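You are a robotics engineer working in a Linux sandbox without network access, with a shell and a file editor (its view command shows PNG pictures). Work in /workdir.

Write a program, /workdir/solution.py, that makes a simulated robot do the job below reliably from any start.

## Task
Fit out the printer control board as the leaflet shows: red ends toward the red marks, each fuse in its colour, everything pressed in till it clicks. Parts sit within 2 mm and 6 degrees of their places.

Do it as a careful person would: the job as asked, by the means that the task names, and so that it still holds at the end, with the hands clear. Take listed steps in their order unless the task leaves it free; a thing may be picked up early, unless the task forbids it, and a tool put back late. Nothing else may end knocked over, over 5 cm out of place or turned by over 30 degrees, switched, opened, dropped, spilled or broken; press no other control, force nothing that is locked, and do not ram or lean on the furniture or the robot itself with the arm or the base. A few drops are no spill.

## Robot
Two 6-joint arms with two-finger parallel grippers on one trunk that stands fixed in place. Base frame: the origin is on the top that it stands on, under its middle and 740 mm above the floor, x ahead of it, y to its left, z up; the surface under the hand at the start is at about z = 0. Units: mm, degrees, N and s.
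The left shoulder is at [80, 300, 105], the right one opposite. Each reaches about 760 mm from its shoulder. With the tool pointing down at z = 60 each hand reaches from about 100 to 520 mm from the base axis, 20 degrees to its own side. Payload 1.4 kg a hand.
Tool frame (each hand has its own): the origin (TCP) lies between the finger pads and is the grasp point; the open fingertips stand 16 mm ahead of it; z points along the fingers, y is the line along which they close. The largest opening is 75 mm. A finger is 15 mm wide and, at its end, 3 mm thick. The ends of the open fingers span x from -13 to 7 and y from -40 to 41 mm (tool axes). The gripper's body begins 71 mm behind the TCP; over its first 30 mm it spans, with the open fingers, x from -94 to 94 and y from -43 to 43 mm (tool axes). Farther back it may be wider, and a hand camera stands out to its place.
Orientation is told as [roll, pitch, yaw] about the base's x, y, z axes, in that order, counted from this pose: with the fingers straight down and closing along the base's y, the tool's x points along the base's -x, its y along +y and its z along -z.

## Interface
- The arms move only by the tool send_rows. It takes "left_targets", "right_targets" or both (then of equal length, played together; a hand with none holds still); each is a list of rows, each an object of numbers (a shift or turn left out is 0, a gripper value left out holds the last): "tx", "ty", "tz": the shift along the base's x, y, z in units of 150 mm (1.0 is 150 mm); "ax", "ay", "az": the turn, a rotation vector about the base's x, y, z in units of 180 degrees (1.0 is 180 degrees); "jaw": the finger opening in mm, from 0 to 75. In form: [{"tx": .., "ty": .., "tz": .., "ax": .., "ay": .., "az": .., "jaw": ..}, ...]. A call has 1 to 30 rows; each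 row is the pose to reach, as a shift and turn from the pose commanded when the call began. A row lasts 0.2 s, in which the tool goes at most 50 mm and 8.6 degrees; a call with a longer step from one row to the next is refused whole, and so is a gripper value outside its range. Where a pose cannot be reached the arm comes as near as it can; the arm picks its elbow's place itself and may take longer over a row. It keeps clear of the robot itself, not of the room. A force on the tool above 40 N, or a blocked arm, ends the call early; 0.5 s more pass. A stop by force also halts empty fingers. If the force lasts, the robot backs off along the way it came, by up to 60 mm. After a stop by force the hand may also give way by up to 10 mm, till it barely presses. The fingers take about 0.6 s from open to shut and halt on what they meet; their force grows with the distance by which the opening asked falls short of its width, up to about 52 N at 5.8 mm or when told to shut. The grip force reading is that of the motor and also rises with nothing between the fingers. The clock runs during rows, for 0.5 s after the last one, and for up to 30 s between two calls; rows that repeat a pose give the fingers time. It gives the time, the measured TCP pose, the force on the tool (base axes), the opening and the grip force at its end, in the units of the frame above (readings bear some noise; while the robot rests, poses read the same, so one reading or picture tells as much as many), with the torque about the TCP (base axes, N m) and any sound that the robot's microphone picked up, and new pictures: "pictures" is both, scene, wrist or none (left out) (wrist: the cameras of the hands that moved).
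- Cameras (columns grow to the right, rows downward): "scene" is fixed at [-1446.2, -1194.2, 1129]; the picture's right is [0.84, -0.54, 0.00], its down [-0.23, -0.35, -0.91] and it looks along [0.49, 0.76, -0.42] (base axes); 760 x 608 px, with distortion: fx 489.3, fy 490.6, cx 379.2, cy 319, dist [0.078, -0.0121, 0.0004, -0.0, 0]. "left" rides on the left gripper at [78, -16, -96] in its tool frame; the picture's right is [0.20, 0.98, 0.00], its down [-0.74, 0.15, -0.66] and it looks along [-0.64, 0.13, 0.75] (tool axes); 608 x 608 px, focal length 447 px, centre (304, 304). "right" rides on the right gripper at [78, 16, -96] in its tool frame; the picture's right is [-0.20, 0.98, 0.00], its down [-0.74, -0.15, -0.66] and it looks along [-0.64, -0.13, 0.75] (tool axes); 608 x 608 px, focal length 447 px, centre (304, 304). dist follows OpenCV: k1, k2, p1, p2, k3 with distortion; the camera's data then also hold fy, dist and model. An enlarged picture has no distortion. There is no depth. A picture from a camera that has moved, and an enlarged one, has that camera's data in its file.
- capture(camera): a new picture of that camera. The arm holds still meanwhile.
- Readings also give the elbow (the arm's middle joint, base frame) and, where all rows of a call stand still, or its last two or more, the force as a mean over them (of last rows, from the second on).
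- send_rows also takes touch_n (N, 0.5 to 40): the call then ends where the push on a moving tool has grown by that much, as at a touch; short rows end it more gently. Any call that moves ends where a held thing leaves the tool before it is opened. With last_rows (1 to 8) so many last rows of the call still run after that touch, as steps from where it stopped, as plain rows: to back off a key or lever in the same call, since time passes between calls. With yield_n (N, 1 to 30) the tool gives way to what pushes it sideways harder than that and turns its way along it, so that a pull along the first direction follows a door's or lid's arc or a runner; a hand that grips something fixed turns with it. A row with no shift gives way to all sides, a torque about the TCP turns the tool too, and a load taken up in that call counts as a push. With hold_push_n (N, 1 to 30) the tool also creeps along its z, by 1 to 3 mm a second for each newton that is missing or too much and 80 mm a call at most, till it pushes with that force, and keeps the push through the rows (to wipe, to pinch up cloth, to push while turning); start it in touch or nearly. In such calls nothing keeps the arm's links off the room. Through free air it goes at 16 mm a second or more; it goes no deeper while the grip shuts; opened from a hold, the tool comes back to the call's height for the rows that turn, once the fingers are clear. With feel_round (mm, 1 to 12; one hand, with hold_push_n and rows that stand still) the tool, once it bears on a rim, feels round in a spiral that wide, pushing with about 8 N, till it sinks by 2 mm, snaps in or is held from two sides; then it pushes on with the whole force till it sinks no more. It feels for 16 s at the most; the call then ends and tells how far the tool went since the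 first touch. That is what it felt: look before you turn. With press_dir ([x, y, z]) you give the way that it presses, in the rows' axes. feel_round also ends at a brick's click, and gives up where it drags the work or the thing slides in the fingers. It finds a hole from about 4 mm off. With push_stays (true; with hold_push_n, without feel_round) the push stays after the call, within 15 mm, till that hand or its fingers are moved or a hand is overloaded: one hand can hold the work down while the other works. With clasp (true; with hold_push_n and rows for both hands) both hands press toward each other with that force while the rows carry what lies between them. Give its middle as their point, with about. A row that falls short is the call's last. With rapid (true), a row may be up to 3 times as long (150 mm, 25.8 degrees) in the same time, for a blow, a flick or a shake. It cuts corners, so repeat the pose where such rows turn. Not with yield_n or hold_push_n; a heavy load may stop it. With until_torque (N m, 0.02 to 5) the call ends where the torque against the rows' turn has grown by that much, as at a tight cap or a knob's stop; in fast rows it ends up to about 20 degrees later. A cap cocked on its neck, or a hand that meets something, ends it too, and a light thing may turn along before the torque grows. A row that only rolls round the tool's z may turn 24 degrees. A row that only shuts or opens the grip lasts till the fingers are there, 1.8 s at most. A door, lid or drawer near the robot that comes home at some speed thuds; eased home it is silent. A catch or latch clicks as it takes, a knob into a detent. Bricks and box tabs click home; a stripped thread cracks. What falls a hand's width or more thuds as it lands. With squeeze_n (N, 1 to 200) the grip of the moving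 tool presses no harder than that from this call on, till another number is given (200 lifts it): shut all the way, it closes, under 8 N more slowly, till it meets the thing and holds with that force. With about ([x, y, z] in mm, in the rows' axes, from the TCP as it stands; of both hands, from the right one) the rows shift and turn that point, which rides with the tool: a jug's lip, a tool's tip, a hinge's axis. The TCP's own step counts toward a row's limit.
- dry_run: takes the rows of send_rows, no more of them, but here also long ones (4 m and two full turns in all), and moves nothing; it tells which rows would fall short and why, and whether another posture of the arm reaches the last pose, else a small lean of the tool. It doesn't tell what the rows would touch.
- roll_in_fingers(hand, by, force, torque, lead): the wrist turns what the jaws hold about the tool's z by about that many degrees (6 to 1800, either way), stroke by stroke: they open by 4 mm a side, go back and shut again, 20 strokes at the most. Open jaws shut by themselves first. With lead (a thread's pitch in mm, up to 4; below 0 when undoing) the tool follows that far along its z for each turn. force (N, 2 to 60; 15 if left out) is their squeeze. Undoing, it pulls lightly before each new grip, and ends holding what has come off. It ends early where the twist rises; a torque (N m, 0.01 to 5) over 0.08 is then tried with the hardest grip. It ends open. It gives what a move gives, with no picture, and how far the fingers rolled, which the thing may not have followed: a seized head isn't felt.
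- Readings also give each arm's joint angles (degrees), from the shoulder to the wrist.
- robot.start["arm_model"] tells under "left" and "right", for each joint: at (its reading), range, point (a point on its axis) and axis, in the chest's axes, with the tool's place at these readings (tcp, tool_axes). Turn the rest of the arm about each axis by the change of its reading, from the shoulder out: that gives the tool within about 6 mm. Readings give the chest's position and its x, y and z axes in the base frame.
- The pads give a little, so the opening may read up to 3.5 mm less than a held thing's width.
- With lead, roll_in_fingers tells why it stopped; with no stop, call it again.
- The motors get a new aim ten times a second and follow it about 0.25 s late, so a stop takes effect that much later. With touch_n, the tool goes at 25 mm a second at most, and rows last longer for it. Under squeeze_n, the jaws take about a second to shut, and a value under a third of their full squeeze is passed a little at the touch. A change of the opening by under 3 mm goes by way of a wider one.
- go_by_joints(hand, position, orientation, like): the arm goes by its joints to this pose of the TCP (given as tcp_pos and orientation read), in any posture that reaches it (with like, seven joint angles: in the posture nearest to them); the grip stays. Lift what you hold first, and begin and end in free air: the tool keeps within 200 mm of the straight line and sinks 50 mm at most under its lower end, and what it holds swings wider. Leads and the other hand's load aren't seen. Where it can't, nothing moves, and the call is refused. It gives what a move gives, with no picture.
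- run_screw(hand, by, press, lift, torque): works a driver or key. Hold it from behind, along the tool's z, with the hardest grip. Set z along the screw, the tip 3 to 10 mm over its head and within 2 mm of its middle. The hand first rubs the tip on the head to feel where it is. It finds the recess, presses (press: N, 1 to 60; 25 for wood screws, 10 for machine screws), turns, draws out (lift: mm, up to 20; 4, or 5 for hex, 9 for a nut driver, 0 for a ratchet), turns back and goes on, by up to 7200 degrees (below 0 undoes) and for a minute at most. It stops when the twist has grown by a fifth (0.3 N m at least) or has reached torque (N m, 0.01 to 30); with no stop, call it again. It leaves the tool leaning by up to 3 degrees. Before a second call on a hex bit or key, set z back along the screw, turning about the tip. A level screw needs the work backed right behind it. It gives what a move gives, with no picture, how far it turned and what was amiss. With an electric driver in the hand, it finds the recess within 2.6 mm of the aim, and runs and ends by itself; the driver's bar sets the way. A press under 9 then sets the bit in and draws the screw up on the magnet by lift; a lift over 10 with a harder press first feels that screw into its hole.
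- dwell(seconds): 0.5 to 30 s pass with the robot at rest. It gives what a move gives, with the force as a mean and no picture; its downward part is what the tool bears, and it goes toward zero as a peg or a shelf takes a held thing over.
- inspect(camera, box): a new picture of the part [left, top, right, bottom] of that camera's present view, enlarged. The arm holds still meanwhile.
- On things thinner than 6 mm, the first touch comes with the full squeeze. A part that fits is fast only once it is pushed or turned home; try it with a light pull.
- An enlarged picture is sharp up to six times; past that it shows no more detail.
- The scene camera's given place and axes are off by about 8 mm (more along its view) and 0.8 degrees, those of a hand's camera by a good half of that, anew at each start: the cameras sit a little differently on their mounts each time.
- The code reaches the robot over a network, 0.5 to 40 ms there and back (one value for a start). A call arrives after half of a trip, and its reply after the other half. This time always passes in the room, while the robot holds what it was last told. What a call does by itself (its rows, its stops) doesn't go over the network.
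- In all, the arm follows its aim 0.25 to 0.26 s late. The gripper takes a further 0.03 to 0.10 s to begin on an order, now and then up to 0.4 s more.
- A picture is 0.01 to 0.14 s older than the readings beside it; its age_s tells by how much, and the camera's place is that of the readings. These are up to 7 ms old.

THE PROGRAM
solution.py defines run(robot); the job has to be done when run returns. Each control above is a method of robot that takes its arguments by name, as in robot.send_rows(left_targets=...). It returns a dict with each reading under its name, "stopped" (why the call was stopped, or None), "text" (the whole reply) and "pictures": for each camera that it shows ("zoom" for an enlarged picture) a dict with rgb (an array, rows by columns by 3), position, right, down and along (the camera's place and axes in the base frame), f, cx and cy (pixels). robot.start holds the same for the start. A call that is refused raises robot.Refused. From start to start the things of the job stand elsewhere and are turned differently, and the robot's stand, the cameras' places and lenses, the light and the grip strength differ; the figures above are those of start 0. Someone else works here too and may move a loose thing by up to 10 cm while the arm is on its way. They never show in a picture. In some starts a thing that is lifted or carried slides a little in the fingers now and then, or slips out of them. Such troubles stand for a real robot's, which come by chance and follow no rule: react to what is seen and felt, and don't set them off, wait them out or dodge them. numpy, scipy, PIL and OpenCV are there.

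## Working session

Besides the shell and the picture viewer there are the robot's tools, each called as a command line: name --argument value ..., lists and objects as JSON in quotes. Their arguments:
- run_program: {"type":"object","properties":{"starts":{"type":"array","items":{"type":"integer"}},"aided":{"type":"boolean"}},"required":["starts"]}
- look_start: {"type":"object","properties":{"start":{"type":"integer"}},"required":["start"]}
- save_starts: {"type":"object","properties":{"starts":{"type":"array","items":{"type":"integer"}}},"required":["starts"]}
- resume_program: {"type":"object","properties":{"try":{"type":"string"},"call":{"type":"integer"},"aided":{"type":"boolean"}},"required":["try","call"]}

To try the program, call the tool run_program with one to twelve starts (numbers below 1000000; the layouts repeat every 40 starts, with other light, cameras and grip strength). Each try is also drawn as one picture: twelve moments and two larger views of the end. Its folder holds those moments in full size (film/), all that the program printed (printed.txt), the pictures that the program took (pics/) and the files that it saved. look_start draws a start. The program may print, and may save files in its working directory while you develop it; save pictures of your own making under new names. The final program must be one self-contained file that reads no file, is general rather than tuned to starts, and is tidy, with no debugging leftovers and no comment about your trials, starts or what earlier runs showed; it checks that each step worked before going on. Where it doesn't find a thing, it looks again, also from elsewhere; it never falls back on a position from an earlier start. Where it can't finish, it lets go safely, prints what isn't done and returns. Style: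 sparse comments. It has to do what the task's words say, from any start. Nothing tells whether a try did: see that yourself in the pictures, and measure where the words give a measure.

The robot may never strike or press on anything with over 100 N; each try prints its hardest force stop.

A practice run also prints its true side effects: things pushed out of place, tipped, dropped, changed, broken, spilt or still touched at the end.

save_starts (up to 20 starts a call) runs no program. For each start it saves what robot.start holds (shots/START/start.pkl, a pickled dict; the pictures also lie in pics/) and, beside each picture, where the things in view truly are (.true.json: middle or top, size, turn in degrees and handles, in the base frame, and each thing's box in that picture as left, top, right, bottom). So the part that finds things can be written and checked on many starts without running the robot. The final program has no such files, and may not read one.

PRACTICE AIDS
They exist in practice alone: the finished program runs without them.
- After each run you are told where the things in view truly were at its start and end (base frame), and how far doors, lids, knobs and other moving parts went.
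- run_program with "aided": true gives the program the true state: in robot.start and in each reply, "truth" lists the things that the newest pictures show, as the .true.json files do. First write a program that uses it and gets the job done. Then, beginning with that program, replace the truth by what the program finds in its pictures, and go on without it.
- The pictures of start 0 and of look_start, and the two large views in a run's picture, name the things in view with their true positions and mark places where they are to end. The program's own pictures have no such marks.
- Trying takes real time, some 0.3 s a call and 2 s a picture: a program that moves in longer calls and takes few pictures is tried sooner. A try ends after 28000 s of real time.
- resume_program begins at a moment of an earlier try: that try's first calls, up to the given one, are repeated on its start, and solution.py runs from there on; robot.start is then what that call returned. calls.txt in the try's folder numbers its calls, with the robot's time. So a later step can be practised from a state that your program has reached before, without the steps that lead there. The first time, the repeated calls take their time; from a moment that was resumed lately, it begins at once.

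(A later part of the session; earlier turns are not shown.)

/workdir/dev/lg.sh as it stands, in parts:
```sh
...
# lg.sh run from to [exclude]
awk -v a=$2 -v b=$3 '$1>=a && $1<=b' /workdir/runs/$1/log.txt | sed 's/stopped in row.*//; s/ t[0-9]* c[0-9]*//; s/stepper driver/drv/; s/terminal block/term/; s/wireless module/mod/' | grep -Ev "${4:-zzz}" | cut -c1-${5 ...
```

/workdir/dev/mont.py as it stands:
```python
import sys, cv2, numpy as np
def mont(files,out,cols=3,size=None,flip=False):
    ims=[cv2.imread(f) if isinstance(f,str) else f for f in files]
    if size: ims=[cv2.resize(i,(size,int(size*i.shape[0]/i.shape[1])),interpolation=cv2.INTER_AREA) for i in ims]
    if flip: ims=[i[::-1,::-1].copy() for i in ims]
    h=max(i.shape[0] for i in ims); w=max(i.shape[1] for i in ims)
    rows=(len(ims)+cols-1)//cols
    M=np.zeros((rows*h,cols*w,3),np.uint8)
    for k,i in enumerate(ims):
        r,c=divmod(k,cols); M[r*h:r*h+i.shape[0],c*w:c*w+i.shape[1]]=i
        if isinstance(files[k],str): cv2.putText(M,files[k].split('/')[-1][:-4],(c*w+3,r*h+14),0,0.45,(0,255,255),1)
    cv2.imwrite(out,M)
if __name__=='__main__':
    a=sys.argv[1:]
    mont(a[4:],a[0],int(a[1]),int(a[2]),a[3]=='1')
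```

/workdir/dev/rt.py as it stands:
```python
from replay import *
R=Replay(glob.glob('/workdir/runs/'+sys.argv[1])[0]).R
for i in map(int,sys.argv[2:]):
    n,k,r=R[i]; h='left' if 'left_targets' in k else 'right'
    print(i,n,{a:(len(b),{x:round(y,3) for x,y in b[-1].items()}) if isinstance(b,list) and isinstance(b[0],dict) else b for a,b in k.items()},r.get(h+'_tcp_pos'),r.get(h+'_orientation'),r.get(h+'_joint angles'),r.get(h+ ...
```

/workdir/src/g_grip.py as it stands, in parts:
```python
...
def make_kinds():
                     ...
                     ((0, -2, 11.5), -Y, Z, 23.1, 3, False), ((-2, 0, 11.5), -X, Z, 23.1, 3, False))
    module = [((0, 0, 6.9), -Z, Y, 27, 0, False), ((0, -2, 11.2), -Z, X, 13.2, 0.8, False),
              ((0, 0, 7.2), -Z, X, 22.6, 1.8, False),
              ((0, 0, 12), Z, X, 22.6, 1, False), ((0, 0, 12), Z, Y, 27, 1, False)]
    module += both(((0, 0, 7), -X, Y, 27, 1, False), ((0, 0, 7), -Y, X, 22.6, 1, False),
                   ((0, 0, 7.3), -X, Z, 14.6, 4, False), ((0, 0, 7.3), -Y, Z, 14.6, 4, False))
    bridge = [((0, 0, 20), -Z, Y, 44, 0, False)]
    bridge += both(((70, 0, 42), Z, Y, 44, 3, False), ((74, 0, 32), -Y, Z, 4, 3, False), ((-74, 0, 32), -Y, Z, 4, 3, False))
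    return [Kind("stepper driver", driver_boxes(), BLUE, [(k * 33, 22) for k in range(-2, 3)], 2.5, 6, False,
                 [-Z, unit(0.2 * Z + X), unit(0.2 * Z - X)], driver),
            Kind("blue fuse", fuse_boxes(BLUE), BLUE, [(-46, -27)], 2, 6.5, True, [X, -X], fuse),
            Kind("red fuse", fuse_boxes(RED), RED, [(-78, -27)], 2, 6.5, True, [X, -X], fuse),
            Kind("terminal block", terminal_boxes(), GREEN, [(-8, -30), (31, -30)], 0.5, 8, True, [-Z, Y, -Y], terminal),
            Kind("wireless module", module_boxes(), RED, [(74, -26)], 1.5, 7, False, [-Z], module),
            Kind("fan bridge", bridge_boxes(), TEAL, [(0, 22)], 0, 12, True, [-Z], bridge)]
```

View /workdir/runs/043_start196/film.png

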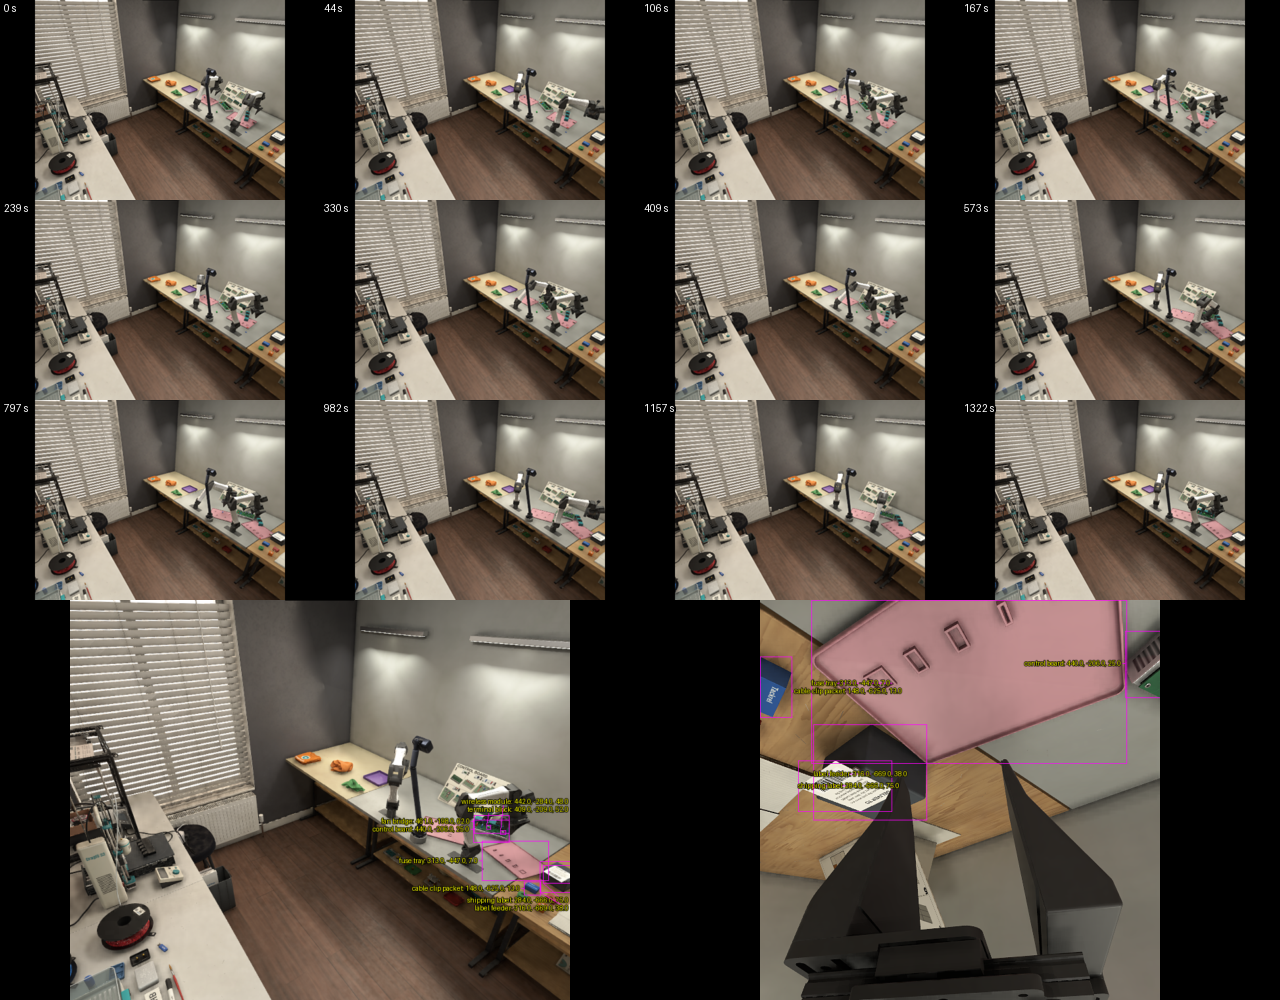

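```bash
cd /workdir && awk '$1>=296 && $1<=480' runs/043_start196/log.txt | sed 's/stepper driver/drv/; s/stopped in row.*//' | cut -c1-170 | head -150
```

```text
298 t433 c79 hold drv 19.60 [-0.2 -0.2 1. 1. 1.5 0.2] 0.53
298 t433 c81 STEP put left 12.88 [269.4 5.3 9.6]
301 t444 c81 hold drv 19.60 [ 0.4 -0.1 -0.6 0.3 0. 0.2] 0.95
303 t449 c82 put 9.50 
306 t452 c84 PICK drv [261.2 3.5 17. ] right 119 20.60 0.50 [ 0.2 0.1 -1. ]
309 t463 c84 follow drv [-2.3 2.6 -4.9 1.8 10. 7.5] 0.97 0.69 0.97
309 t463 c86 PICK drv [264.4 8.5 15.7] left 51 18.40 1.76 [ 0.7 0.3 -0.7]
312 t472 c87 follow drv [ 3. 1. 0.6 -0.2 3.7 -0.4] 0.94 0.63 0.94
314 t476 c87 follow drv [-0.1 -2.3 0.3 0.1 0.1 0.2] 0.91 0.57 0.91
317 t478 c87 follow drv [-0.8 0.1 0.6 -0. -0.1 -0. ] 0.83 0.31 0.83
317 t478 c87 down [-1.3 -2. -0.9] None
322 t482 c87 grasp drv 12.80 18.40 [-2.7 1.2 -1.5 -0.1 -0.7 0.4]
323 t483 c87 SETBACK the fingers missed the drv (None None)
327 t487 c87 board [-0. 0. 0. 0. 0. -0.] 0.01
327 t487 c87 find board [411.8 51.7 39.6] None
329 t493 c88 board [-0.1 -0. -0.2 0. 0. -0. ] 0.01
329 t493 c89 find board [501.8 51.7 39.6] [ 424.6 -224.7 4.8]
332 t504 c90 board [ 0.6 7.6 -1.2 -0.8 -0.4 0.7] 0.86
337 t515 c90 candidates (([264. 7.] {2}) ([194. 677.] {3}) ([ 507. -251.] {1, 2}))
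339 t519 c90 identified [194. 677.4 12. ] None
341 t523 c91 recognise [265.5 3.4 10. ] (drv 0.84)
341 t523 c91 identified [270.3 9.8 16.4] (drv [ 1. -0. 0.2] 32.10 0.84)
341 t523 c91 identified [ 506.9 -251.4 12. ] None
341 t523 c93 PICK drv [270.3 9.8 16.4] right 47 18.40 1.28 [ 0.6 0.3 -0.7]
344 t532 c93 follow drv [ 2.1 4.3 -1.1 -1.4 0.6 -0.5] 0.93 0.60 0.93
346 t535 c93 follow drv [-0.9 -0.6 -0.5 0. -0.5 -0.1] 0.90 0.23 0.90
349 t538 c93 SETBACK the fingers didn't get round the part (None 
353 t544 c93 board [-1.6 0.7 -1.4 -0.4 0.2 -0. ] 0.93
358 t554 c94 candidates (([270. 14.] {2}) ([ 459. -268.] {2}) ([ 455. -350.] {1}) ([ 207. -222.] {3}) ([ 395. -448.] {4}))
361 t561 c94 recognise [ 460.4 -383.7 30. ] (fan bridge 0.92)
361 t561 c94 identified [ 461.2 -382.6 25.8] (fan bridge [ 0. -0. 1.] -140.42 0.92)
363 t565 c95 recognise [268. 14.2 10. ] (drv 0.97)
363 t565 c95 identified [270. 14.1 13.9] (drv [1. 0. 0.2] 28.54 0.97)
366 t568 c96 tray [17. 0.1 0. 0. 0. -0.1] 0.02
366 t568 c97 recognise [ 220.1 -205.6 12. ] None
369 t573 c97 tray [ 9.1 0. -0. 0. -0. 0.1] 0.10
369 t573 c97 recognise [ 209.2 -200.6 12. ] (terminal block 0.91)
369 t573 c97 identified [ 214.5 -202. 17.7] (terminal block [-0. -0. 1.] -66.92 0.91)
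369 t573 c97 identified [ 458.6 -268.1 12. ] None
371 t575 c97 identified [ 455. -350. 12.] None
371 t575 c100 DRAG drv [270. 14.1 13.9] left [ 0. 0. -1.] 28.74 [24. 0. 0.]
374 t584 c101 follow drv [ 2.2 -1.6 0.6 -0.4 0.5 0.7] 0.94 0.68 0.94
376 t587 c101 follow drv [ 0.3 -0.1 0. 0. 0.1 -0.1] 0.95 0.67 0.95
378 t589 c101 down [-0.1 -1.3 -1.3] None
382 t593 c101 dragged [24.3 0.2 0.5] 28.60 [-3. 2.6 -1.1]
386 t596 c101 board [ 0.1 1.5 5.4 -0.7 -1.2 -0. ] 0.89
390 t603 c102 candidates (([295. 13.] {2}) ([ 207. -233.] {3}) ([ 136. -427.] {2}) ([ 394. -476.] {4}))
393 t609 c102 recognise [ 455.7 -396.1 30. ] (fan bridge 0.95)
393 t609 c102 identified [ 460.4 -382.5 25.8] (fan bridge [ 0. -0. 1.] -140.07 0.95)
395 t612 c103 recognise [286.2 9.8 10. ] (drv 0.94)
395 t612 c103 identified [289.4 10.8 13. ] (drv [ 1. 0. -0.2] -146.44 0.94)
398 t615 c104 tray [15.8 0.1 0. 0. 0. -0.2] 0.04
398 t615 c104 recognise [ 216.4 -206.2 12. ] (terminal block 0.70)
401 t619 c105 tray [-0.7 -1. -0. -0. -0. 0. ] 0.10
401 t619 c105 recognise [ 214.8 -203.2 17.5] (terminal block 0.92)
401 t619 c105 identified [ 214. -204.8 17.7] (terminal block [0. 0. 1.] 112.92 0.92)
403 t622 c106 recognise [ 140.8 -409.7 12. ] (blue fuse 0.82)
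403 t622 c106 identified [ 149. -408. 2.5] (blue fuse [-1. -0. 0.1] -179.19 0.82)
403 t622 c108 PICK drv [289.4 10.8 13. ] left 119 20.60 0.50 [ 0.2 0.1 -1. ]
406 t630 c108 follow drv [ 2.1 -0.6 -1.1 0.2 0.7 0.3] 0.95 0.67 0.95
408 t633 c108 follow drv [ 0.4 -1. 0.2 -0.1 0.7 0.3] 0.91 0.66 0.91
411 t635 c109 follow drv [-0.1 -0.1 0.1 0. 0.3 0.1] 0.92 0.67 0.92
411 t635 c109 down [-0.9 -0.6 0.1] None
412 t636 c109 grasp drv 19.80 20.60 [-0. 0.3 0.5 0. 0. 0. ]
415 t638 c109 hold drv 19.80 [-0.4 -0.1 0.2 -0.1 -0.5 0.5] 0.96
415 t638 c111 STEP pass left 6.53 20
415 t638 c111 meeting 1 0 [275. -63.2 80.2]
418 t648 c111 hold drv 19.80 [ 0.3 -0.1 -0.5 0. -1. 0. ] 0.98
419 t648 c111 follow drv [ 2.8 1.7 1.2 -0.4 -1.9 -0.4] 0.92 0.41 0.76
422 t650 c111 follow drv [ 0.1 -0.4 -0. -0.3 -0.1 -0.1] 0.89 0.43 0.77
426 t654 c111 grasp drv 9.10 10.30 [-0.2 0.5 0.4 -0.1 -0.2 -0.2]
430 t660 c112 hold drv 9.10 [ 0.5 0.2 -0. 0. -0. 0.1] 0.95
430 t660 c112 STEP seat right 0.76 [66. 22. 42.1]
432 t664 c112 hold drv 9.10 [ 0.1 0. -0.1 -0.1 -0.1 -0.1] 0.93
433 t664 c112 board [ 0.2 -1.7 -1.7 -0.9 -0.1 0. ] 0.88
436 t666 c112 hold drv 9.10 [-0.1 -0. 0. 0. 0.2 0. ] 0.78
436 t666 c112 board [ 1.2 -0.1 -0. 0.1 0.1 -0.1] 0.81
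437 t667 c112 aim [-0.4 -0.2 0. -0.1 0.2 0.4]
438 t668 c112 ! (heard: snap) 
438 t668 c112 pushed click [-0.1 0.4 0.6] [-5.8 0.3 -3.6]
439 t670 c112 home [-1. 0.4 -1.3] [ 3.1 1. 11.9]
441 t673 c112 let go 15.30 [-1.5 0.8 0.3]
444 t674 c113 board [ 0. -0.1 0.3 -0.1 -0.1 -0.1] 0.87
444 t674 c113 confirm [-0.1 -0.2 0.4 0.5 -0. -0.1] 0.80
444 t674 c118 PICK blue fuse [ 144.8 -408.3 2.2] right 166 19.10 0.68 [-0.2 -0. -1. ]
446 t682 c118 follow blue fuse [-0.6 -0.4 -1.3 -0.1 -2.2 0.3] 0.88 0.85 0.88
448 t685 c118 follow blue fuse [-0.5 -0.2 -1. -0.1 -0.2 -0.2] 0.94 0.75 0.94
451 t688 c118 follow blue fuse [-0.8 0.1 0.7 -0.1 0.1 -0.2] 0.95 0.73 0.95
451 t688 c118 down [ 1.6 -0.1 -1.8] 
452 t688 c118 grasp blue fuse 18.20 19.10 [ 1.6 -0.1 -2. 0.1 0.7 0.1]
455 t690 c118 hold blue fuse 18.10 [-0.8 0.1 0.7 -1. 0.2 1.3] 0.88
455 t690 c119 STEP put right 13.41 [284.8 -8.2 2.5]
457 t694 c119 hold blue fuse 18.10 [-0.3 -0. 0.6 -0.2 -0.9 0.1] 0.89
459 t699 c119 put 5.55 
462 t702 c119 PICK blue fuse [280.1 1.6 8.1] left 164 19.10 0.19 [ 0.1 -0.2 -1. ]
465 t709 c119 follow blue fuse [-2.1 -0.9 -6. 1.3 -4.1 0.4] 0.82 0.75 0.82
467 t712 c120 follow blue fuse [ 0.2 -0.5 0. 0.1 0.1 0.4] 0.77 0.79 0.77
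470 t714 c120 follow blue fuse [ 0. 0.2 -0. 0.1 0. 0.2] 0.78 0.78 0.78
470 t714 c120 down [-0.8 -0.5 -4.4] 
471 t715 c120 grasp blue fuse 0.10 19.10 [-2.1 -0.3 -4.8 0.2 0. 0. ]
472 t716 c120 SETBACK the fingers missed the blue fuse (None None)
476 t722 c120 board [-0.9 2.2 5.5 -0.7 -1.2 -0.1] 0.91
480 t728 c121 candidates (([284. -3.] {2}) ([ 207. -233.] {3}) ([ 392. -479.] {4}))
```

```bash
cd /workdir && awk '$1>=235 && $1<=303' runs/043_start196/log.txt | sed 's/stepper driver/drv/; s/stopped in row.*//' | cut -c1-170; ls runs/043_start196/ | grep -E '^o0(2[6-9]|3[0-3])' | tr '\n' ' '; ls runs/043_start196/pics | head -3; sed -n 265,305p runs/043_start196/calls.txt | cut -c1-200
```

```text
235 t368 c68 follow drv [-0.7 -0.5 -0.7 0. -0. -0. ] 0.95 0.37 0.95
235 t368 c68 down [-0.8 -0.4 0. ] None
236 t369 c68 grasp drv 9.40 10.30 [-0.6 -0.8 0.5 -0.2 -0.2 -0.3]
239 t370 c68 hold drv 9.40 [ 0.1 -0. 0.1 -0.1 -0.1 0.1] 0.95
239 t370 c68 STEP seat left 0.06 [ 0. 22. 42.1]
241 t374 c68 hold drv 9.40 [-0.1 0. 0.2 -0.1 -0.2 -0.1] 0.90
242 t374 c68 board [-1.6 0.4 1. 0.1 -1.2 0.1] 0.91
245 t376 c69 hold drv 9.40 [-0.2 -0. 0.2 0.2 0.1 0.1] 0.69
245 t376 c69 board [ 0.7 -0.1 0.6 0. -0.3 -0. ] 0.86
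246 t377 c69 aim [-0.1 -0.3 0.1 -0. 0.2 0.2]
247 t378 c69 ! (heard: snap) 
247 t378 c69 pushed click [-0.1 -0.2 -0.1] [-4.4 4.2 -2.2]
248 t380 c69 home [-0.5 -0.2 -1.4] [ 2.8 -1.1 13.5]
250 t382 c69 let go 19.30 [ 2.1 -1.9 0.5]
253 t384 c69 board [ 1.2 -0. 0.3 -0.2 0. -0.2] 0.89
253 t384 c69 confirm [ 0.1 -0.3 0.4 0.7 0. -0. ] 0.80
253 t384 c69 PICK drv [453.8 261.6 17.5] left 36 18.40 0.70 [ 0. 0. -1.]
255 t386 c69 follow drv [-2.9 3.7 -0. 0.7 1.3 0.1] 0.91 0.71 0.91
257 t389 c69 follow drv [-0.3 -0.4 -0.5 0.1 0.2 0. ] 0.94 0.71 0.94
260 t391 c70 follow drv [ 0.5 -1.2 -0.4 0.1 0.1 0. ] 0.95 0.71 0.95
260 t391 c70 down [-0.4 -1.3 0.8] None
265 t395 c70 grasp drv 17.40 18.40 [-0.2 -0.4 -0.5 -0.1 -0.1 0.1]
268 t396 c70 hold drv 17.40 [-0. 0.1 1.2 -0.4 0.4 0.5] 0.95
268 t396 c70 STEP seat left 1.46 [33. 22. 42.1]
270 t400 c70 hold drv 17.40 [-0.1 -0.1 0.4 0.6 -0.2 -0.7] 0.75
271 t400 c70 board [-1.1 -2.8 0.9 0.4 -0.4 -0.1] 0.93
274 t402 c70 hold drv 17.40 [-0.1 0.1 0.1 -0.1 0.1 -0. ] 0.65
274 t402 c70 board [-1. 0.4 0.1 0. -0.1 0.1] 0.92
277 t405 c70 aim [-0.1 0.5 0.9 0.1 0.1 0. ]
278 t406 c70 ! (heard: snap) 
278 t406 c70 pushed click [ 0.4 -0. 0.7] [-7.2 2.6 -4.7]
279 t408 c70 home [-1. -1.1 -1.1] [ 1.3 0.3 11.1]
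281 t410 c70 let go 27.30 [ 1.3 -0.4 0.4]
284 t412 c71 board [ 1.2 -0.5 0.4 -0.7 -0.1 -0.1] 0.91
284 t412 c71 confirm [-0. -0.1 0.1 -0.9 0.5 0.3] 0.53
284 t412 c78 PICK drv [412.5 500.3 7.8] left 142 20.60 1.49 [-0.1 0.4 -0.9]
286 t422 c78 follow drv [ 2.7 2.4 -1.1 -0.7 -0.1 -0.5] 0.96 0.59 0.58
288 t426 c78 follow drv [ 0. 0. 0.8 0.2 0. -0. ] 0.94 0.48 0.52
293 t429 c78 follow drv [-0.6 0.4 -0.5 -0. 0.1 0.1] 0.94 0.44 0.49
293 t429 c78 down [-0.3 1.3 -0.4] None
294 t430 c78 grasp drv 19.60 20.60 [-0.4 1.3 0.1 -0.1 0.1 0.3]
298 t433 c79 hold drv 19.60 [-0.2 -0.2 1. 1. 1.5 0.2] 0.53
298 t433 c81 STEP put left 12.88 [269.4 5.3 9.6]
301 t444 c81 hold drv 19.60 [ 0.4 -0.1 -0.6 0.3 0. 0.2] 0.95
303 t449 c82 put 9.50 
o0260_follow.jpg o0268_hold.jpg o0270_hold.jpg o0271_board.jpg o0274_board.jpg o0274_hold.jpg o0284_board.jpg o0284_confirm.jpg o0286_follow.jpg o0288_follow.jpg o0293_follow.jpg o0298_hold.jpg o0301_hold.jpg o0309_follow.jpg o0312_follow.jpg o0314_follow.jpg o0317_follow.jpg o0327_board.jpg o0329_board.jpg o0332_board.jpg 000_left.json
000_left.png
000_right.json
265 394.6 s send_rows
266 395.4 s send_rows
267 396.5 s send_rows
268 396.5 s inspect
269 400.1 s send_rows
270 400.2 s inspect
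271 400.3 s capture
272 402.4 s send_rows
273 402.4 s capture
274 402.5 s inspect
275 403.4 s send_rows
276 404.1 s send_rows
277 404.8 s send_rows
278 406.1 s send_rows
279 407.6 s send_rows
280 409.1 s send_rows
281 410.1 s send_rows
282 410.8 s send_rows
283 411.8 s send_rows
284 411.8 s inspect
285 422.1 s send_rows
286 422.1 s inspect
287 425.5 s send_rows
288 425.5 s inspect
289 426.5 s send_rows
290 427.2 s send_rows
291 427.9 s send_rows
292 429.2 s send_rows
293 429.2 s inspect
294 430.4 s send_rows
295 431.1 s send_rows
296 431.8 s send_rows
297 432.9 s send_rows
298 432.9 s inspect
299 442.4 s send_rows
300 443.6 s send_rows
301 443.6 s inspect
302 447.5 s send_rows
303 448.8 s send_rows
304 450.0 s send_rows
305 450.8 s send_rows
```

```bash
cd /workdir && R=runs/043_start196; python dev/mont.py /tmp/m.jpg 3 420 0 $R/o0286_follow.jpg $R/o0288_follow.jpg $R/o0293_follow.jpg $R/o0298_hold.jpg $R/o0301_hold.jpg $R/o0309_follow.jpg; OMP_NUM_THREADS=1 python dev/rt.py 043_start196 294 295 296 297 299 300 302 303 | cut -c1-420
```

```text
294 send_rows {'left_targets': (1, {'tx': 0.0, 'ty': 0.0, 'tz': 0.0, 'ax': 0.0, 'ay': 0.0, 'az': 0.0, 'jaw': 0.0})} [395.5, 505.8, 22.2] [2.3, -21.8, 96.8] [-28.3, 27.5, 0.0, 92.9, 53.4, 111.1, 67.8] [0.3, 0.0, 0.0] | 
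295 send_rows {'left_targets': (1, {'tx': -0.006, 'ty': 0.046, 'tz': 0.002, 'ax': -0.002, 'ay': 0.002, 'az': -0.002})} [395.1, 510.3, 22.6] [2.7, -20.9, 96.3] [-29.3, 28.3, 0.0, 91.6, 54.2, 110.2, 66.5] [-5.6, -4.3, 0.6] | 
296 send_rows {'left_targets': (1, {'tx': -0.005, 'ty': -0.003, 'tz': 0.102, 'ax': -0.0, 'ay': 0.001, 'az': 0.0})} [394.5, 510.4, 34.4] [2.9, -20.8, 96.3] [-29.3, 27.7, 0.0, 89.7, 56.9, 110.2, 66.5] [0.1, -0.8, -4.2] | 
297 send_rows {'left_targets': (3, {'tx': 0.025, 'ty': -0.106, 'tz': 0.45, 'ax': 0.0, 'ay': -0.0, 'az': 0.002})} [397.5, 496.3, 101.3] [2.9, -20.9, 96.4] [-27.3, 25.4, 0.0, 77.9, 71.9, 110.5, 68.8] [0.8, 0.4, -3.9] | 
299 send_rows {'left_targets': (30, {'tx': -0.607, 'ty': -2.923, 'tz': 0.016, 'ax': 0.029, 'ay': -0.097, 'az': 0.751})} [306.7, 62.3, 107.9] [-5.7, -8.5, -124.9] [46.5, 21.1, 0.0, 82.5, 80.3, 80.6, -79.1] [-3.3, 4.0, -1.0] | 
300 send_rows {'left_targets': (3, {'tx': -0.247, 'ty': -0.266, 'tz': -0.007, 'ax': -0.022, 'ay': 0.009, 'az': -0.122})} [270.6, 18.9, 105.9] [-3.2, -12.9, -147.4] [54.2, 20.7, 0.0, 83.2, 80.1, 77.4, -94.1] [2.8, -2.8, 1.3] | 
302 send_rows {'left_targets': (4, {'tx': -0.058, 'ty': -0.021, 'tz': -0.541, 'ax': 0.002, 'ay': -0.001, 'az': -0.004}), 'touch_n': 18} [261.6, 16.9, 32.0] [-3.1, -12.6, -148.1] [55.7, 22.1, 0.0, 98.3, 63.3, 77.5, -93.1] [0.3, -2.0, 15.4] | 
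303 send_rows {'left_targets': (7, {'tx': 0.004, 'ty': -0.01, 'tz': -0.137, 'ax': 0.001, 'ay': 0.0, 'az': -0.0}), 'touch_n': 8} [263.1, 18.7, 29.9] [-3.6, -11.8, -148.0] [55.7, 22.5, 0.0, 98.2, 63.4, 78.3, -93.1] [-2.7, 3.0, 1.0] | stopped in row 4 (left hand): the force on the tool changed by as much as was asked; the commanded pose now lies on the row's line, as far along as the tool got
```

View /tmp/m.jpg

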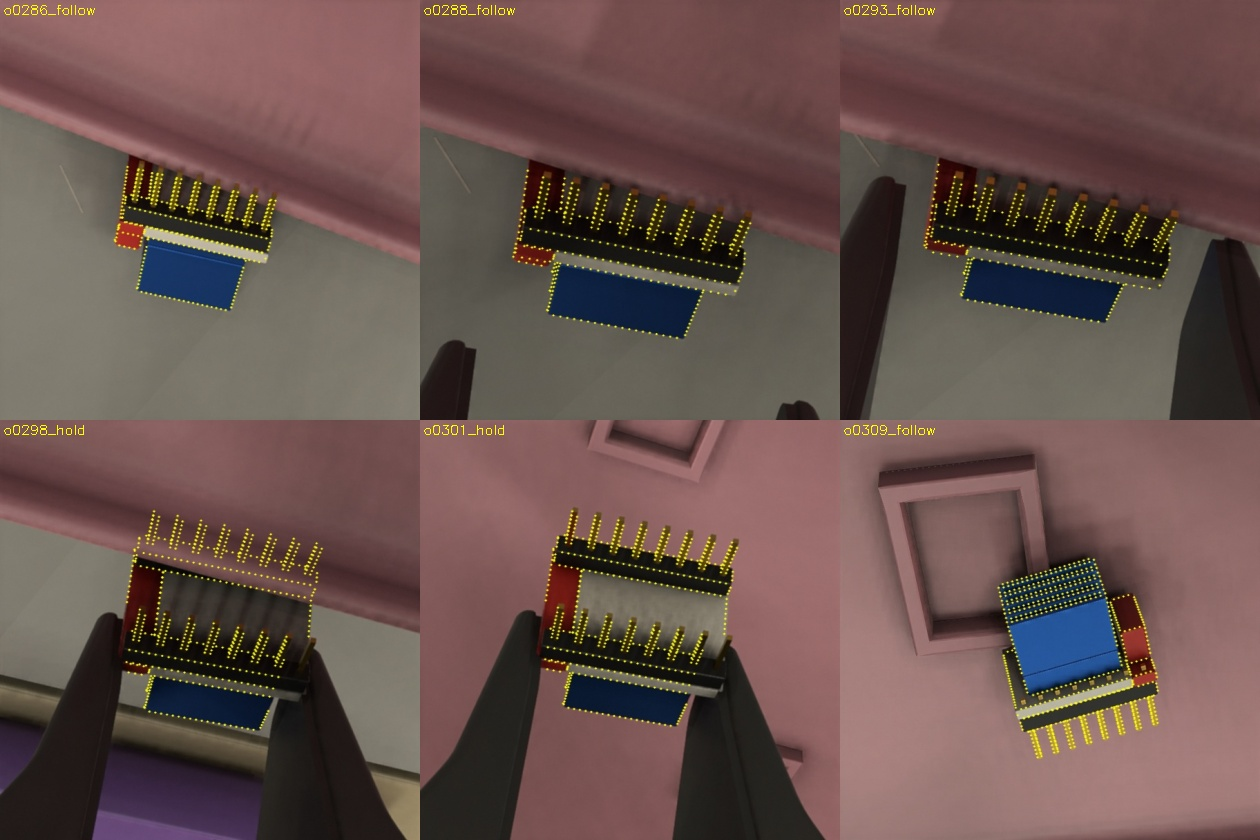

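```bash
cd /workdir && cat src/h_world.py; grep -n -i "tray\|def rim" src/c_parts.py src/f_find.py src/g_grip.py src/i_plan.py src/b_fit.py
```

```text
# ---------------------------------------------------------------- what stands on the bench

TRAY_FLOOR = 6.0
TRUNK = [block((-55, -50, 0), (52, 50, 50)), block((-120, -36, 0), (36, 36, 700))] + [
    block((15, 300 * s - 45, 0), (105, 300 * s + 45, 150)) for s in SIDES]


def rim(trays, point):
    """How far a point lies outside the lip of the nearest tray, and the way out."""
    options = []
    for T in trays:
        p = apply(inv(T), point)
        k = (np.abs(p) - TRAY.high)[:2].argmax()
        options.append((abs(p[k]) - TRAY.high[k], np.sign(p[k]) * T[:3, k]))
    return min(options, key=lambda option: option[0], default=(np.inf, X))


class Thing:
    """A loose part. Once seen from close by, it has a kind, a pose, and the trays as they showed beside it.

    Seen from another posture it seems to have drifted a little, and its surroundings with it."""

    def __init__(self, point, colours):
        self.point, self.colours, self.drift = point, set(colours), np.zeros(3)
        self.kind, self.sight, self.trays = None, None, []

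    def seen(self, kind, sight):
        self.kind, self.sight, self.point = kind, sight, apply(sight.T, kind.shape.centre)

    def seen_again(self, sight):
        self.drift = self.drift + apply(sight.T, self.kind.shape.centre) - self.point
        self.seen(self.kind, sight)

    def solids(self):
        if self.kind:
            return blocks(self.kind.boxes if self.kind.large else self.kind.bounds, self.sight.T, 2.5)
        x, y, _ = self.point
        reach, height = (100, 55) if TEAL in self.colours else (15, 30)
        return [block((x - reach, y - reach, 0), (x + reach, y + reach, height))]


class World:
    def __init__(self):
        self.board, self.leaflet, self.trays, self.things = None, None, [], []
        self.seated, self.shape = [], BOARD

    def free_seats(self, kind):
        taken = [T[:3, 3] for other, T in self.seated if other is kind]
        return [seat for seat in kind.seats if all(np.linalg.norm(seat[:3, 3] - p) > 1 for p in taken)]

    def set_seated(self, seated):
        """Note which parts sit on the board; they become part of its shape."""
        self.seated = seated
        self.shape = Shape(board_boxes() + [(*apply(T, b[:3]), *b[3:]) for kind, T in seated for b in kind.boxes], 1.5)

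    def floor(self, point):
        if (np.abs(apply(inv(self.board), point)[:2]) < [105, 55]).all():
            return PCB + 4
        return TRAY_FLOOR * (rim(self.trays, point)[0] < 0)

    def stand(self):
        """The leaflet on its stand."""
        wedge = block((-5, -218, 0), (300, 218, 275))
        wedge[5] = [-np.sin(LEAN), 0, np.cos(LEAN), -6]
        return wedge @ inv(self.leaflet)

    def solids(self, without=None):
        """Everything in the way. Beyond the things of the job the bench is taken to be cluttered."""
        places = [T[:3, 3] + s * 145 * Y for T in self.trays for s in SIDES] + [t.point for t in self.things if t.kind]
        ys = [p[1] for p in places] + [-300, 300]
        solids = [block((-999, -1500, -99), (1500, 1500, 0)), self.stand(),
                  block((self.leaflet[0, 3] + 190, -1500, 0), (1500, 1500, 999)),
                  block((-999, max(ys) + 95, 0), (999, 1500, 60)), block((-999, -1500, 0), (999, min(ys) - 95, 80))]
        solids += TRUNK + blocks([box(NONE, (76, 204, 4), 0, 60, 300 * s) for s in SIDES])
        for T in without and without.trays or self.trays:
            rims = [box(PINK, (4, 290, 13), 0, s * 108) for s in SIDES] + [box(PINK, (220, 4, 13), 0, y=s * 143) for s in SIDES]
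            nests = [box(PINK, (24, w, 11), 0, -50, 100 - 50 * k) for k, w in enumerate((8, 8, 14, 14, 26))]
            if T[1, 3] > self.board[1, 3]:
                nests = [box(PINK, (24, 24, 11), 0, 45 - 90 * (k % 2), 90 - 45 * k) for k in range(5)]
            solids += blocks([box(PINK, (220, 290, TRAY_FLOOR), 0)], T) + blocks(rims + nests, T, 1.5)
        solids += blocks([box(NONE, (215, 115, PCB - 1), 0)], self.board, 2.5)
        solids += blocks([b for b in board_boxes() if b[5] > 0.5], self.board)
        for kind, T in self.seated:
            solids += blocks(kind.boxes if kind.large else kind.bounds, self.board @ T)
        return solids + [solid for thing in self.things if thing is not without for solid in thing.solids()]

    def around(self, thing):
        """Everything else, placed as it seems from where a thing was last seen."""
        return self.solids(thing) @ pose(p=-thing.drift)

    def known(self):
        """The large shapes with their poses."""
        return [(self.shape, self.board)] + [(t.kind.shape, t.sight.T) for t in self.things if t.kind and t.kind.large]

    def note(self, pics):
        """Add the coloured patches in pictures that are no known thing."""
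        groups = []
        for pic in pics:
            patches = list(loose_patches(pic, self.known()))
            patches += [(point, {TEAL}) for _, area, point in blobs(pic, coloured(pic, TEAL), 30)
                        if area > 700 and self.floor(point) < PCB]
            for point, colours in patches:
                ray = point + np.linspace(0, 0.6, 12)[:, None] * (pic.T[:3, 3] - point)
                if point[0] < 40 or distances(ray, [self.stand()]).min() < 2:
                    continue
                near = [g for g in groups if (TEAL in g[0][1]) == (TEAL in colours)
                        and np.linalg.norm(g[0][0] - point) < (200 if TEAL in colours else 24)]
                if near:
                    near[0].append((point, colours))
                else:
                    groups.append([(point, colours)])
            pic.trim()
        for group in groups:
            thing = Thing(np.mean([p for p, _ in group], 0), set.union(*(c for _, c in group)))
            reach = 100 if TEAL in thing.colours else 20
            if not any((TEAL in t.colours) == (TEAL in thing.colours) and np.linalg.norm((t.point - thing.point)[:2]) < reach
                       for t in self.things):
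                self.things.append(thing)
src/f_find.py:7:TRAY = Shape([box(PINK, (220, 290, 3), 10)], 3)
src/f_find.py:133:def spot_trays(pics):
src/f_find.py:134:    """The poses of the pink trays, their long sides along y."""
src/f_find.py:143:    trays = []
src/f_find.py:147:            trays.append(pose(rot(((yaw + 45) % 90 - 45) * Z), [2 * u, 2 * v - 800, 0]))
src/f_find.py:148:    return trays
src/f_find.py:151:def tray_in(pic, T):
src/f_find.py:152:    """A tray's pose, made to agree with as much of its lip as a picture shows."""
src/f_find.py:154:    sight = max((Sight(*fit(TRAY, T @ pose(p=(x, y, 0)), [pic], (20, 12, 6, 3, 2, 1.5), T, spread))
src/f_find.py:156:    log("tray", offset(T, sight.T, TRAY.centre), sight.found, show=(pic, TRAY, sight.T)) if sight.found else 0  #dbg
src/i_plan.py:157:    """Clear places on the mat or in a tray, those between the arms first."""
```

```bash
cd /workdir && cat src/f_find.py
```

```text
# ---------------------------------------------------------------- finding things in pictures

Sight = namedtuple("Sight", "T spread found")
BOARD = Shape(board_boxes(), 1.5)
TRAY = Shape([box(PINK, (220, 290, 3), 10)], 3)
FACES = [-Z, X, -X, Y, -Y, Z]
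SLANTS = [unit(np.array(d, float)) for d in itertools.product((-1, 0, 1), repeat=3) if np.abs(d).sum() > 1]


def doubt(T, shift, turn, axes=np.eye(3)):
    """Covariance, in a thing's own axes, of shifts and turns along other axes."""
    R = np.kron(np.eye(2), axes.T @ T[:3, :3])
    return R.T @ np.diag(np.r_[shift * np.ones(3), turn * np.ones(3)] ** 2) @ R


def white_balance(pics):
    """The gains that make the commonest colour, the mat's, grey."""
    rgb = np.vstack([pic.rgb[:400:6, ::6].reshape(-1, 3) for pic in pics]).astype(np.float32)
    logs = np.log(rgb[(rgb.min(1) > 70) & (rgb.max(1) < 245)])
    logs -= logs.mean(1, keepdims=True)
    cast = np.zeros(3, np.float32)
    for width in (0.25, 0.15, 0.1, 0.06):
        cast = np.median(logs[np.linalg.norm(logs - cast, axis=1) < width], 0)
    return np.exp(-cast)


def blobs(pic, mask, height):
    """The connected patches of a mask: pixels, area in square mm, and place at a height."""
    count, labels, stats, middles = cv2.connectedComponentsWithStats(mask.astype(np.uint8))
    for k in range(1, count):
        if stats[k, cv2.CC_STAT_AREA] >= 12:
            point = pic.point(middles[k], height)
            depth = apply(pic.back, point)[2]
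            if depth < 750:
                yield labels == k, stats[k, cv2.CC_STAT_AREA] * (depth / pic.f) ** 2, point


def coloured(pic, *colours):
    return (pic.maps[list(colours)].max(0) > 128) & (pic.hidden == 0)


def refined(shape, pic, T, reaches, shift, turn):
    return Sight(*fit(shape, T, [pic], reaches, T, doubt(T, shift, turn)))


def best_fits(shape, pic, patch, poses, count, reaches, shift, turn):
    """Score poses by colour, refine the best few that differ, and give them with their merits."""
    chosen, results = [], []
    for _, _, T in sorted(map(patch.slide, poses), key=lambda t: -t[0]):
        if len(chosen) < count and all(gap(T, other)[1] > 35 for other in chosen):
            chosen.append(T)
            sight = refined(shape, pic, T, reaches, shift, turn)
            score, share, _ = patch.slide(sight.T)
            results.append((max(score, 0) * sight.found, share, sight))
    return results


def spot_board(pics, slack=1.0, shape=BOARD):
    """The board in the picture that shows it best, or None."""
    def placings(point):
        return [pose(rot(yaw * Z), point * [1, 1, 0]) for yaw in range(0, 360, 8)]

    best = None
    for pic in pics:
        for _, area, point in blobs(pic, coloured(pic, GREEN), PCB):
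            if area > 3000:
                for reach in (70, 35):
                    T = max(map(Patch(pic, shape, point, reach).slide, placings(point)), key=lambda t: t[0])[2]
                    point = pic.point(pic.pixel(apply(T, PCB * Z)), PCB)
                how = (9, 6, 4, 3, 2, 1.5, 1.2), (30, 30, 3 * slack), (slack, slack, 10)
                merit, share, sight = max(best_fits(shape, pic, Patch(pic, shape, point, 20), placings(point), 2, *how),
                                          key=lambda result: (result[0], result[2].found))
                if sight.found < 0.85:  # the sockets repeat, so the fit may be off by one
                    others = [refined(shape, pic, sight.T @ pose(p=33 * s * X), *how) for s in SIDES]
                    sight = max([sight] + others, key=lambda s: s.found)
                if sight.found > (0.66 if share > 0.3 else 0.8) and (best is None or merit > best[0]):
                    best = merit, sight.T
        pic.trim()


def level(T, z=0.0):
    return pose(rot(heading(T) * Z), [T[0, 3], T[1, 3], z])


def calibrate(arms, views, board):
    """Set the joint offsets and camera turns with which all views show one level board.

    A view is a picture, the board's pose in its camera, and that pose's covariance. Gives the
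    board's pose and how far (mm) each view is left from it."""
    size = np.tile([1.2, 0.8, 0.8, 2.0, 1.5, 2.2, 0.35, 0.35, 0.35], 2)
    floor = np.diag(np.square([0.5, 0.5, 0.5, 0.12, 0.12, 0.12]))
    weights = [np.linalg.cholesky(np.linalg.inv(spread + floor)).T for _, _, spread in views]

    def misses(x):
        for arm, errors in zip(arms, x[:18].reshape(2, 9)):
            arm.adjust(errors.copy())
        T = pose(rot(x[20] * Z), [x[18], x[19], 0])
        return T, [offset(T, pic.T @ seen, BOARD.centre) for pic, seen, _ in views]

    def misfit(x):
        return np.concatenate([x[:18] / size] + [w @ m for w, m in zip(weights, misses(x)[1])])

    x = np.r_[arms[0].errors, arms[1].errors, board[:2, 3], heading(board)]
    x = least_squares(misfit, least_squares(misfit, x, loss="soft_l1").x, loss="cauchy", f_scale=3).x
    T, left = misses(x)
    return T, np.linalg.norm(np.array(left)[:, :3], axis=1)


def spot_leaflet(pics):
    """The pose of the middle of the leaflet's foot, from the lowest row of its green figures."""
    figures = [(153, 72, 32), (51, 72, 18), (-50, 86, 14), (-155, 74, 18)]
    marks = [(u + 32 * i, v + half * j, 1) for u, v, half in figures for i in (-1, 0, 1) for j in (-1, 0, 1)]
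    marks += [(u + 32 * i, v + (half + 22) * j, -1) for u, v, half in figures for i in (-1, 0, 1) for j in (-1, 1)]
    marks += [(u, v, -1) for u in (212, 101, 0, -103, -212) for v in (55, 90)]
    u, v, sign = np.array(marks, float).T
    points = np.c_[v * np.cos(LEAN), u, v * np.sin(LEAN)]
    inks = []
    for pic in pics:
        r, g, _ = cv2.split(cv2.blur(pic.rgb, (7, 7)) * pic.arm.balance)
        ink = (ramp((g - r) / (g + r + 10), 0.02, 0.07) - 0.2) * (pic.hidden == 0)
        inks.append(cv2.copyMakeBorder(ink[1:-1, 1:-1], 1, 1, 1, 1, cv2.BORDER_CONSTANT, value=0))
    best = np.array([480.0, 0, 0])
    for span, step in (((120, 360, 12), (10, 15, 4)), ((12, 18, 4), (3, 3, 1))):
        grid = best + np.array(list(itertools.product(*(np.arange(-a, a + 1, b) for a, b in zip(span, step)))))
        placed = points @ spin(2, -grid[:, 2]) + (grid * [1, 1, 0])[:, None]
        best = grid[sum(sample(ink, pic.pixel(placed).clip(-9, 999)) @ sign for pic, ink in zip(pics, inks)).argmax()]
    return pose(rot(best[2] * Z), best * [1, 1, 0])


def spot_trays(pics):
    """The poses of the pink trays, their long sides along y."""
    x, y = np.meshgrid(np.arange(0, 700, 2.0), np.arange(-800, 800, 2.0))
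    ground, votes = np.dstack([x, y, 0 * x + 12]), 0 * x
    for pic in pics:
        uv = pic.pixel(ground).clip(-9, 999)
        votes += (sample(pic.maps[PINK], uv) - 100.0) * pic.sees(uv)
        pic.trim()
    mask = cv2.morphologyEx((votes > 0).astype(np.uint8), cv2.MORPH_OPEN, np.ones((5, 5)))
    mask = cv2.morphologyEx(mask, cv2.MORPH_CLOSE, np.ones((35, 35)))
    trays = []
    for outline in cv2.findContours(mask, cv2.RETR_EXTERNAL, cv2.CHAIN_APPROX_SIMPLE)[0]:
        if cv2.contourArea(outline) > 6000:
            (u, v), _, yaw = cv2.minAreaRect(outline)
            trays.append(pose(rot(((yaw + 45) % 90 - 45) * Z), [2 * u, 2 * v - 800, 0]))
    return trays


def tray_in(pic, T):
    """A tray's pose, made to agree with as much of its lip as a picture shows."""
    spread = doubt(T, (15, 15, 0.1), (0.05, 0.05, 2))
    sight = max((Sight(*fit(TRAY, T @ pose(p=(x, y, 0)), [pic], (20, 12, 6, 3, 2, 1.5), T, spread))
                 for x, y in ((0, 0), (15, 15), (-15, -15))), key=lambda s: s.found)
    log("tray", offset(T, sight.T, TRAY.centre), sight.found, show=(pic, TRAY, sight.T)) if sight.found else 0  #dbg
    return level(sight.T) if sight.found > 0.35 else T


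def resting(shape, down, yaw, floor, point):
    """The pose in which a shape lies on a floor with one of its directions down, its middle over a point."""
    R = rot(yaw * Z) @ turn_onto(down, -Z)
    middle = R @ shape.centre
    return pose(R, [point[0] - middle[0], point[1] - middle[1], floor - (shape.corners @ R[2]).min()])


def recognise(kinds, pic, point, floor, slack):
    """Which of the kinds lies near a point, and how; or None."""
    results, uv = [], pic.pixel(point)
    for downs, step in ((FACES, 15), (SLANTS, 20)):
        for kind in kinds:
            shape, poses = kind.shape, []
            for down in (d for d in downs if not kind.symmetric or d[0] + 0.1 * d[1] >= 0):
                height = apply(resting(shape, down, 0, floor, point), shape.centre)[2]
                poses += [resting(shape, down, yaw, floor, pic.point(uv, height)) for yaw in range(0, 360, step)]
            patch = Patch(pic, shape, point, slack)
            results += [(*r, kind) for r in best_fits(shape, pic, patch, poses, 4, kind.reaches, (9, 9, 2.5), 15)]
        _, share, sight, kind = max(results, key=lambda r: r[0] * (1 + 0.08 * r[2].T[2, 2]))
        if sight.found > 0.7 and share > 0.55:
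            break
    if kind.large:  # its two fans look alike
        results = []
        for T in (sight.T @ pose(p=80 * s * X) for s in (-1, 0, 1)):
            patch = Patch(pic, kind.shape, apply(T, kind.shape.centre), 10)
            merit, *rest = best_fits(kind.shape, pic, patch, [T], 1, kind.reaches, (9, 9, 2.5), 5)[0]
            results.append((merit / patch.scale ** 2, *rest))
        _, share, sight = max(results, key=lambda r: r[0])
    if sight.found < 0.45 or share < 0.35:
        return None
    height, ray = apply(sight.T, kind.shape.corners)[..., 2].min() - floor, sight.T[:3, 3] - pic.T[:3, 3]
    if height < 4.5:  # distance is what one picture tells least well
        sight = sight._replace(T=shifted(sight.T, -ray * height / ray[2]))
    return kind, sight


def follow(pic, kind, sight, slack, solids):
    """A new sight of a part within some mm of an earlier one, and how well its colours agree.

    The solids round it, which may hide some of it, are taken to have moved with it."""
    spread, results = sight.spread + doubt(sight.T, slack / 5, slack / 8), []
    for _ in range(2):
        patch = Patch(pic, kind.shape, apply(sight.T, kind.shape.centre), slack)
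        new = Sight(*fit(kind.shape, patch.slide(sight.T)[2], [pic], kind.reaches, sight.T, spread))
        results.append((new, patch.slide(new.T)[1]))
        if new.found > 0.8:
            break
        pic.screen(kind.shape, new.T, solids @ sight.T @ inv(new.T))
    new, share = max(results, key=lambda result: result[0].found)
    log("follow", kind.name, offset(sight.T, new.T, kind.shape.centre), new.found, share, results[0][0].found, show=(pic, kind.shape, new.T))  #dbg
    return new, share


def loose_patches(pic, known):
    """Places of small coloured patches that known shapes don't account for, with the kinds' colours in them."""
    expected = np.zeros_like(pic.hidden)
    for shape, T in known:
        expected = np.maximum(expected, pic.drawing(shape, T))
    margin = pic.f / 70
    masks = {c: coloured(pic, c) & (grow(expected == c, margin) == 0) for c in (RED, BLUE)}
    masks[GREEN] = coloured(pic, GREEN) & (grow(expected > 0, 2.5 * margin) == 0)
    whole = 1 - grow(1 - grow(np.any(list(masks.values()), 0), margin / 2), margin / 2)
    for pixels, area, point in blobs(pic, whole, 12):
        if 25 < area < 900:
            yield point, {c for c, mask in masks.items() if (mask & pixels).sum() > 0.1 * pixels.sum()}


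def nearest_patch(pic, point, colours, known):
    """The place of the patch of some colours that lies nearest to a point in a picture; or None."""
    if TEAL in colours:
        masks = [mask for mask, area, p in blobs(pic, coloured(pic, TEAL), 30) if area > 400 and np.linalg.norm(p - point) < 200]
        if not masks:
            return None
        return np.percentile(pic.point(np.argwhere(np.any(masks, 0))[:, ::-1], 30), (1, 99), axis=0).mean(0)
    places = [pic.point(pic.pixel(p), point[2]) for p, seen in loose_patches(pic, known) if seen & colours]
    return min(places, key=lambda p: np.linalg.norm(p - point), default=None)
```

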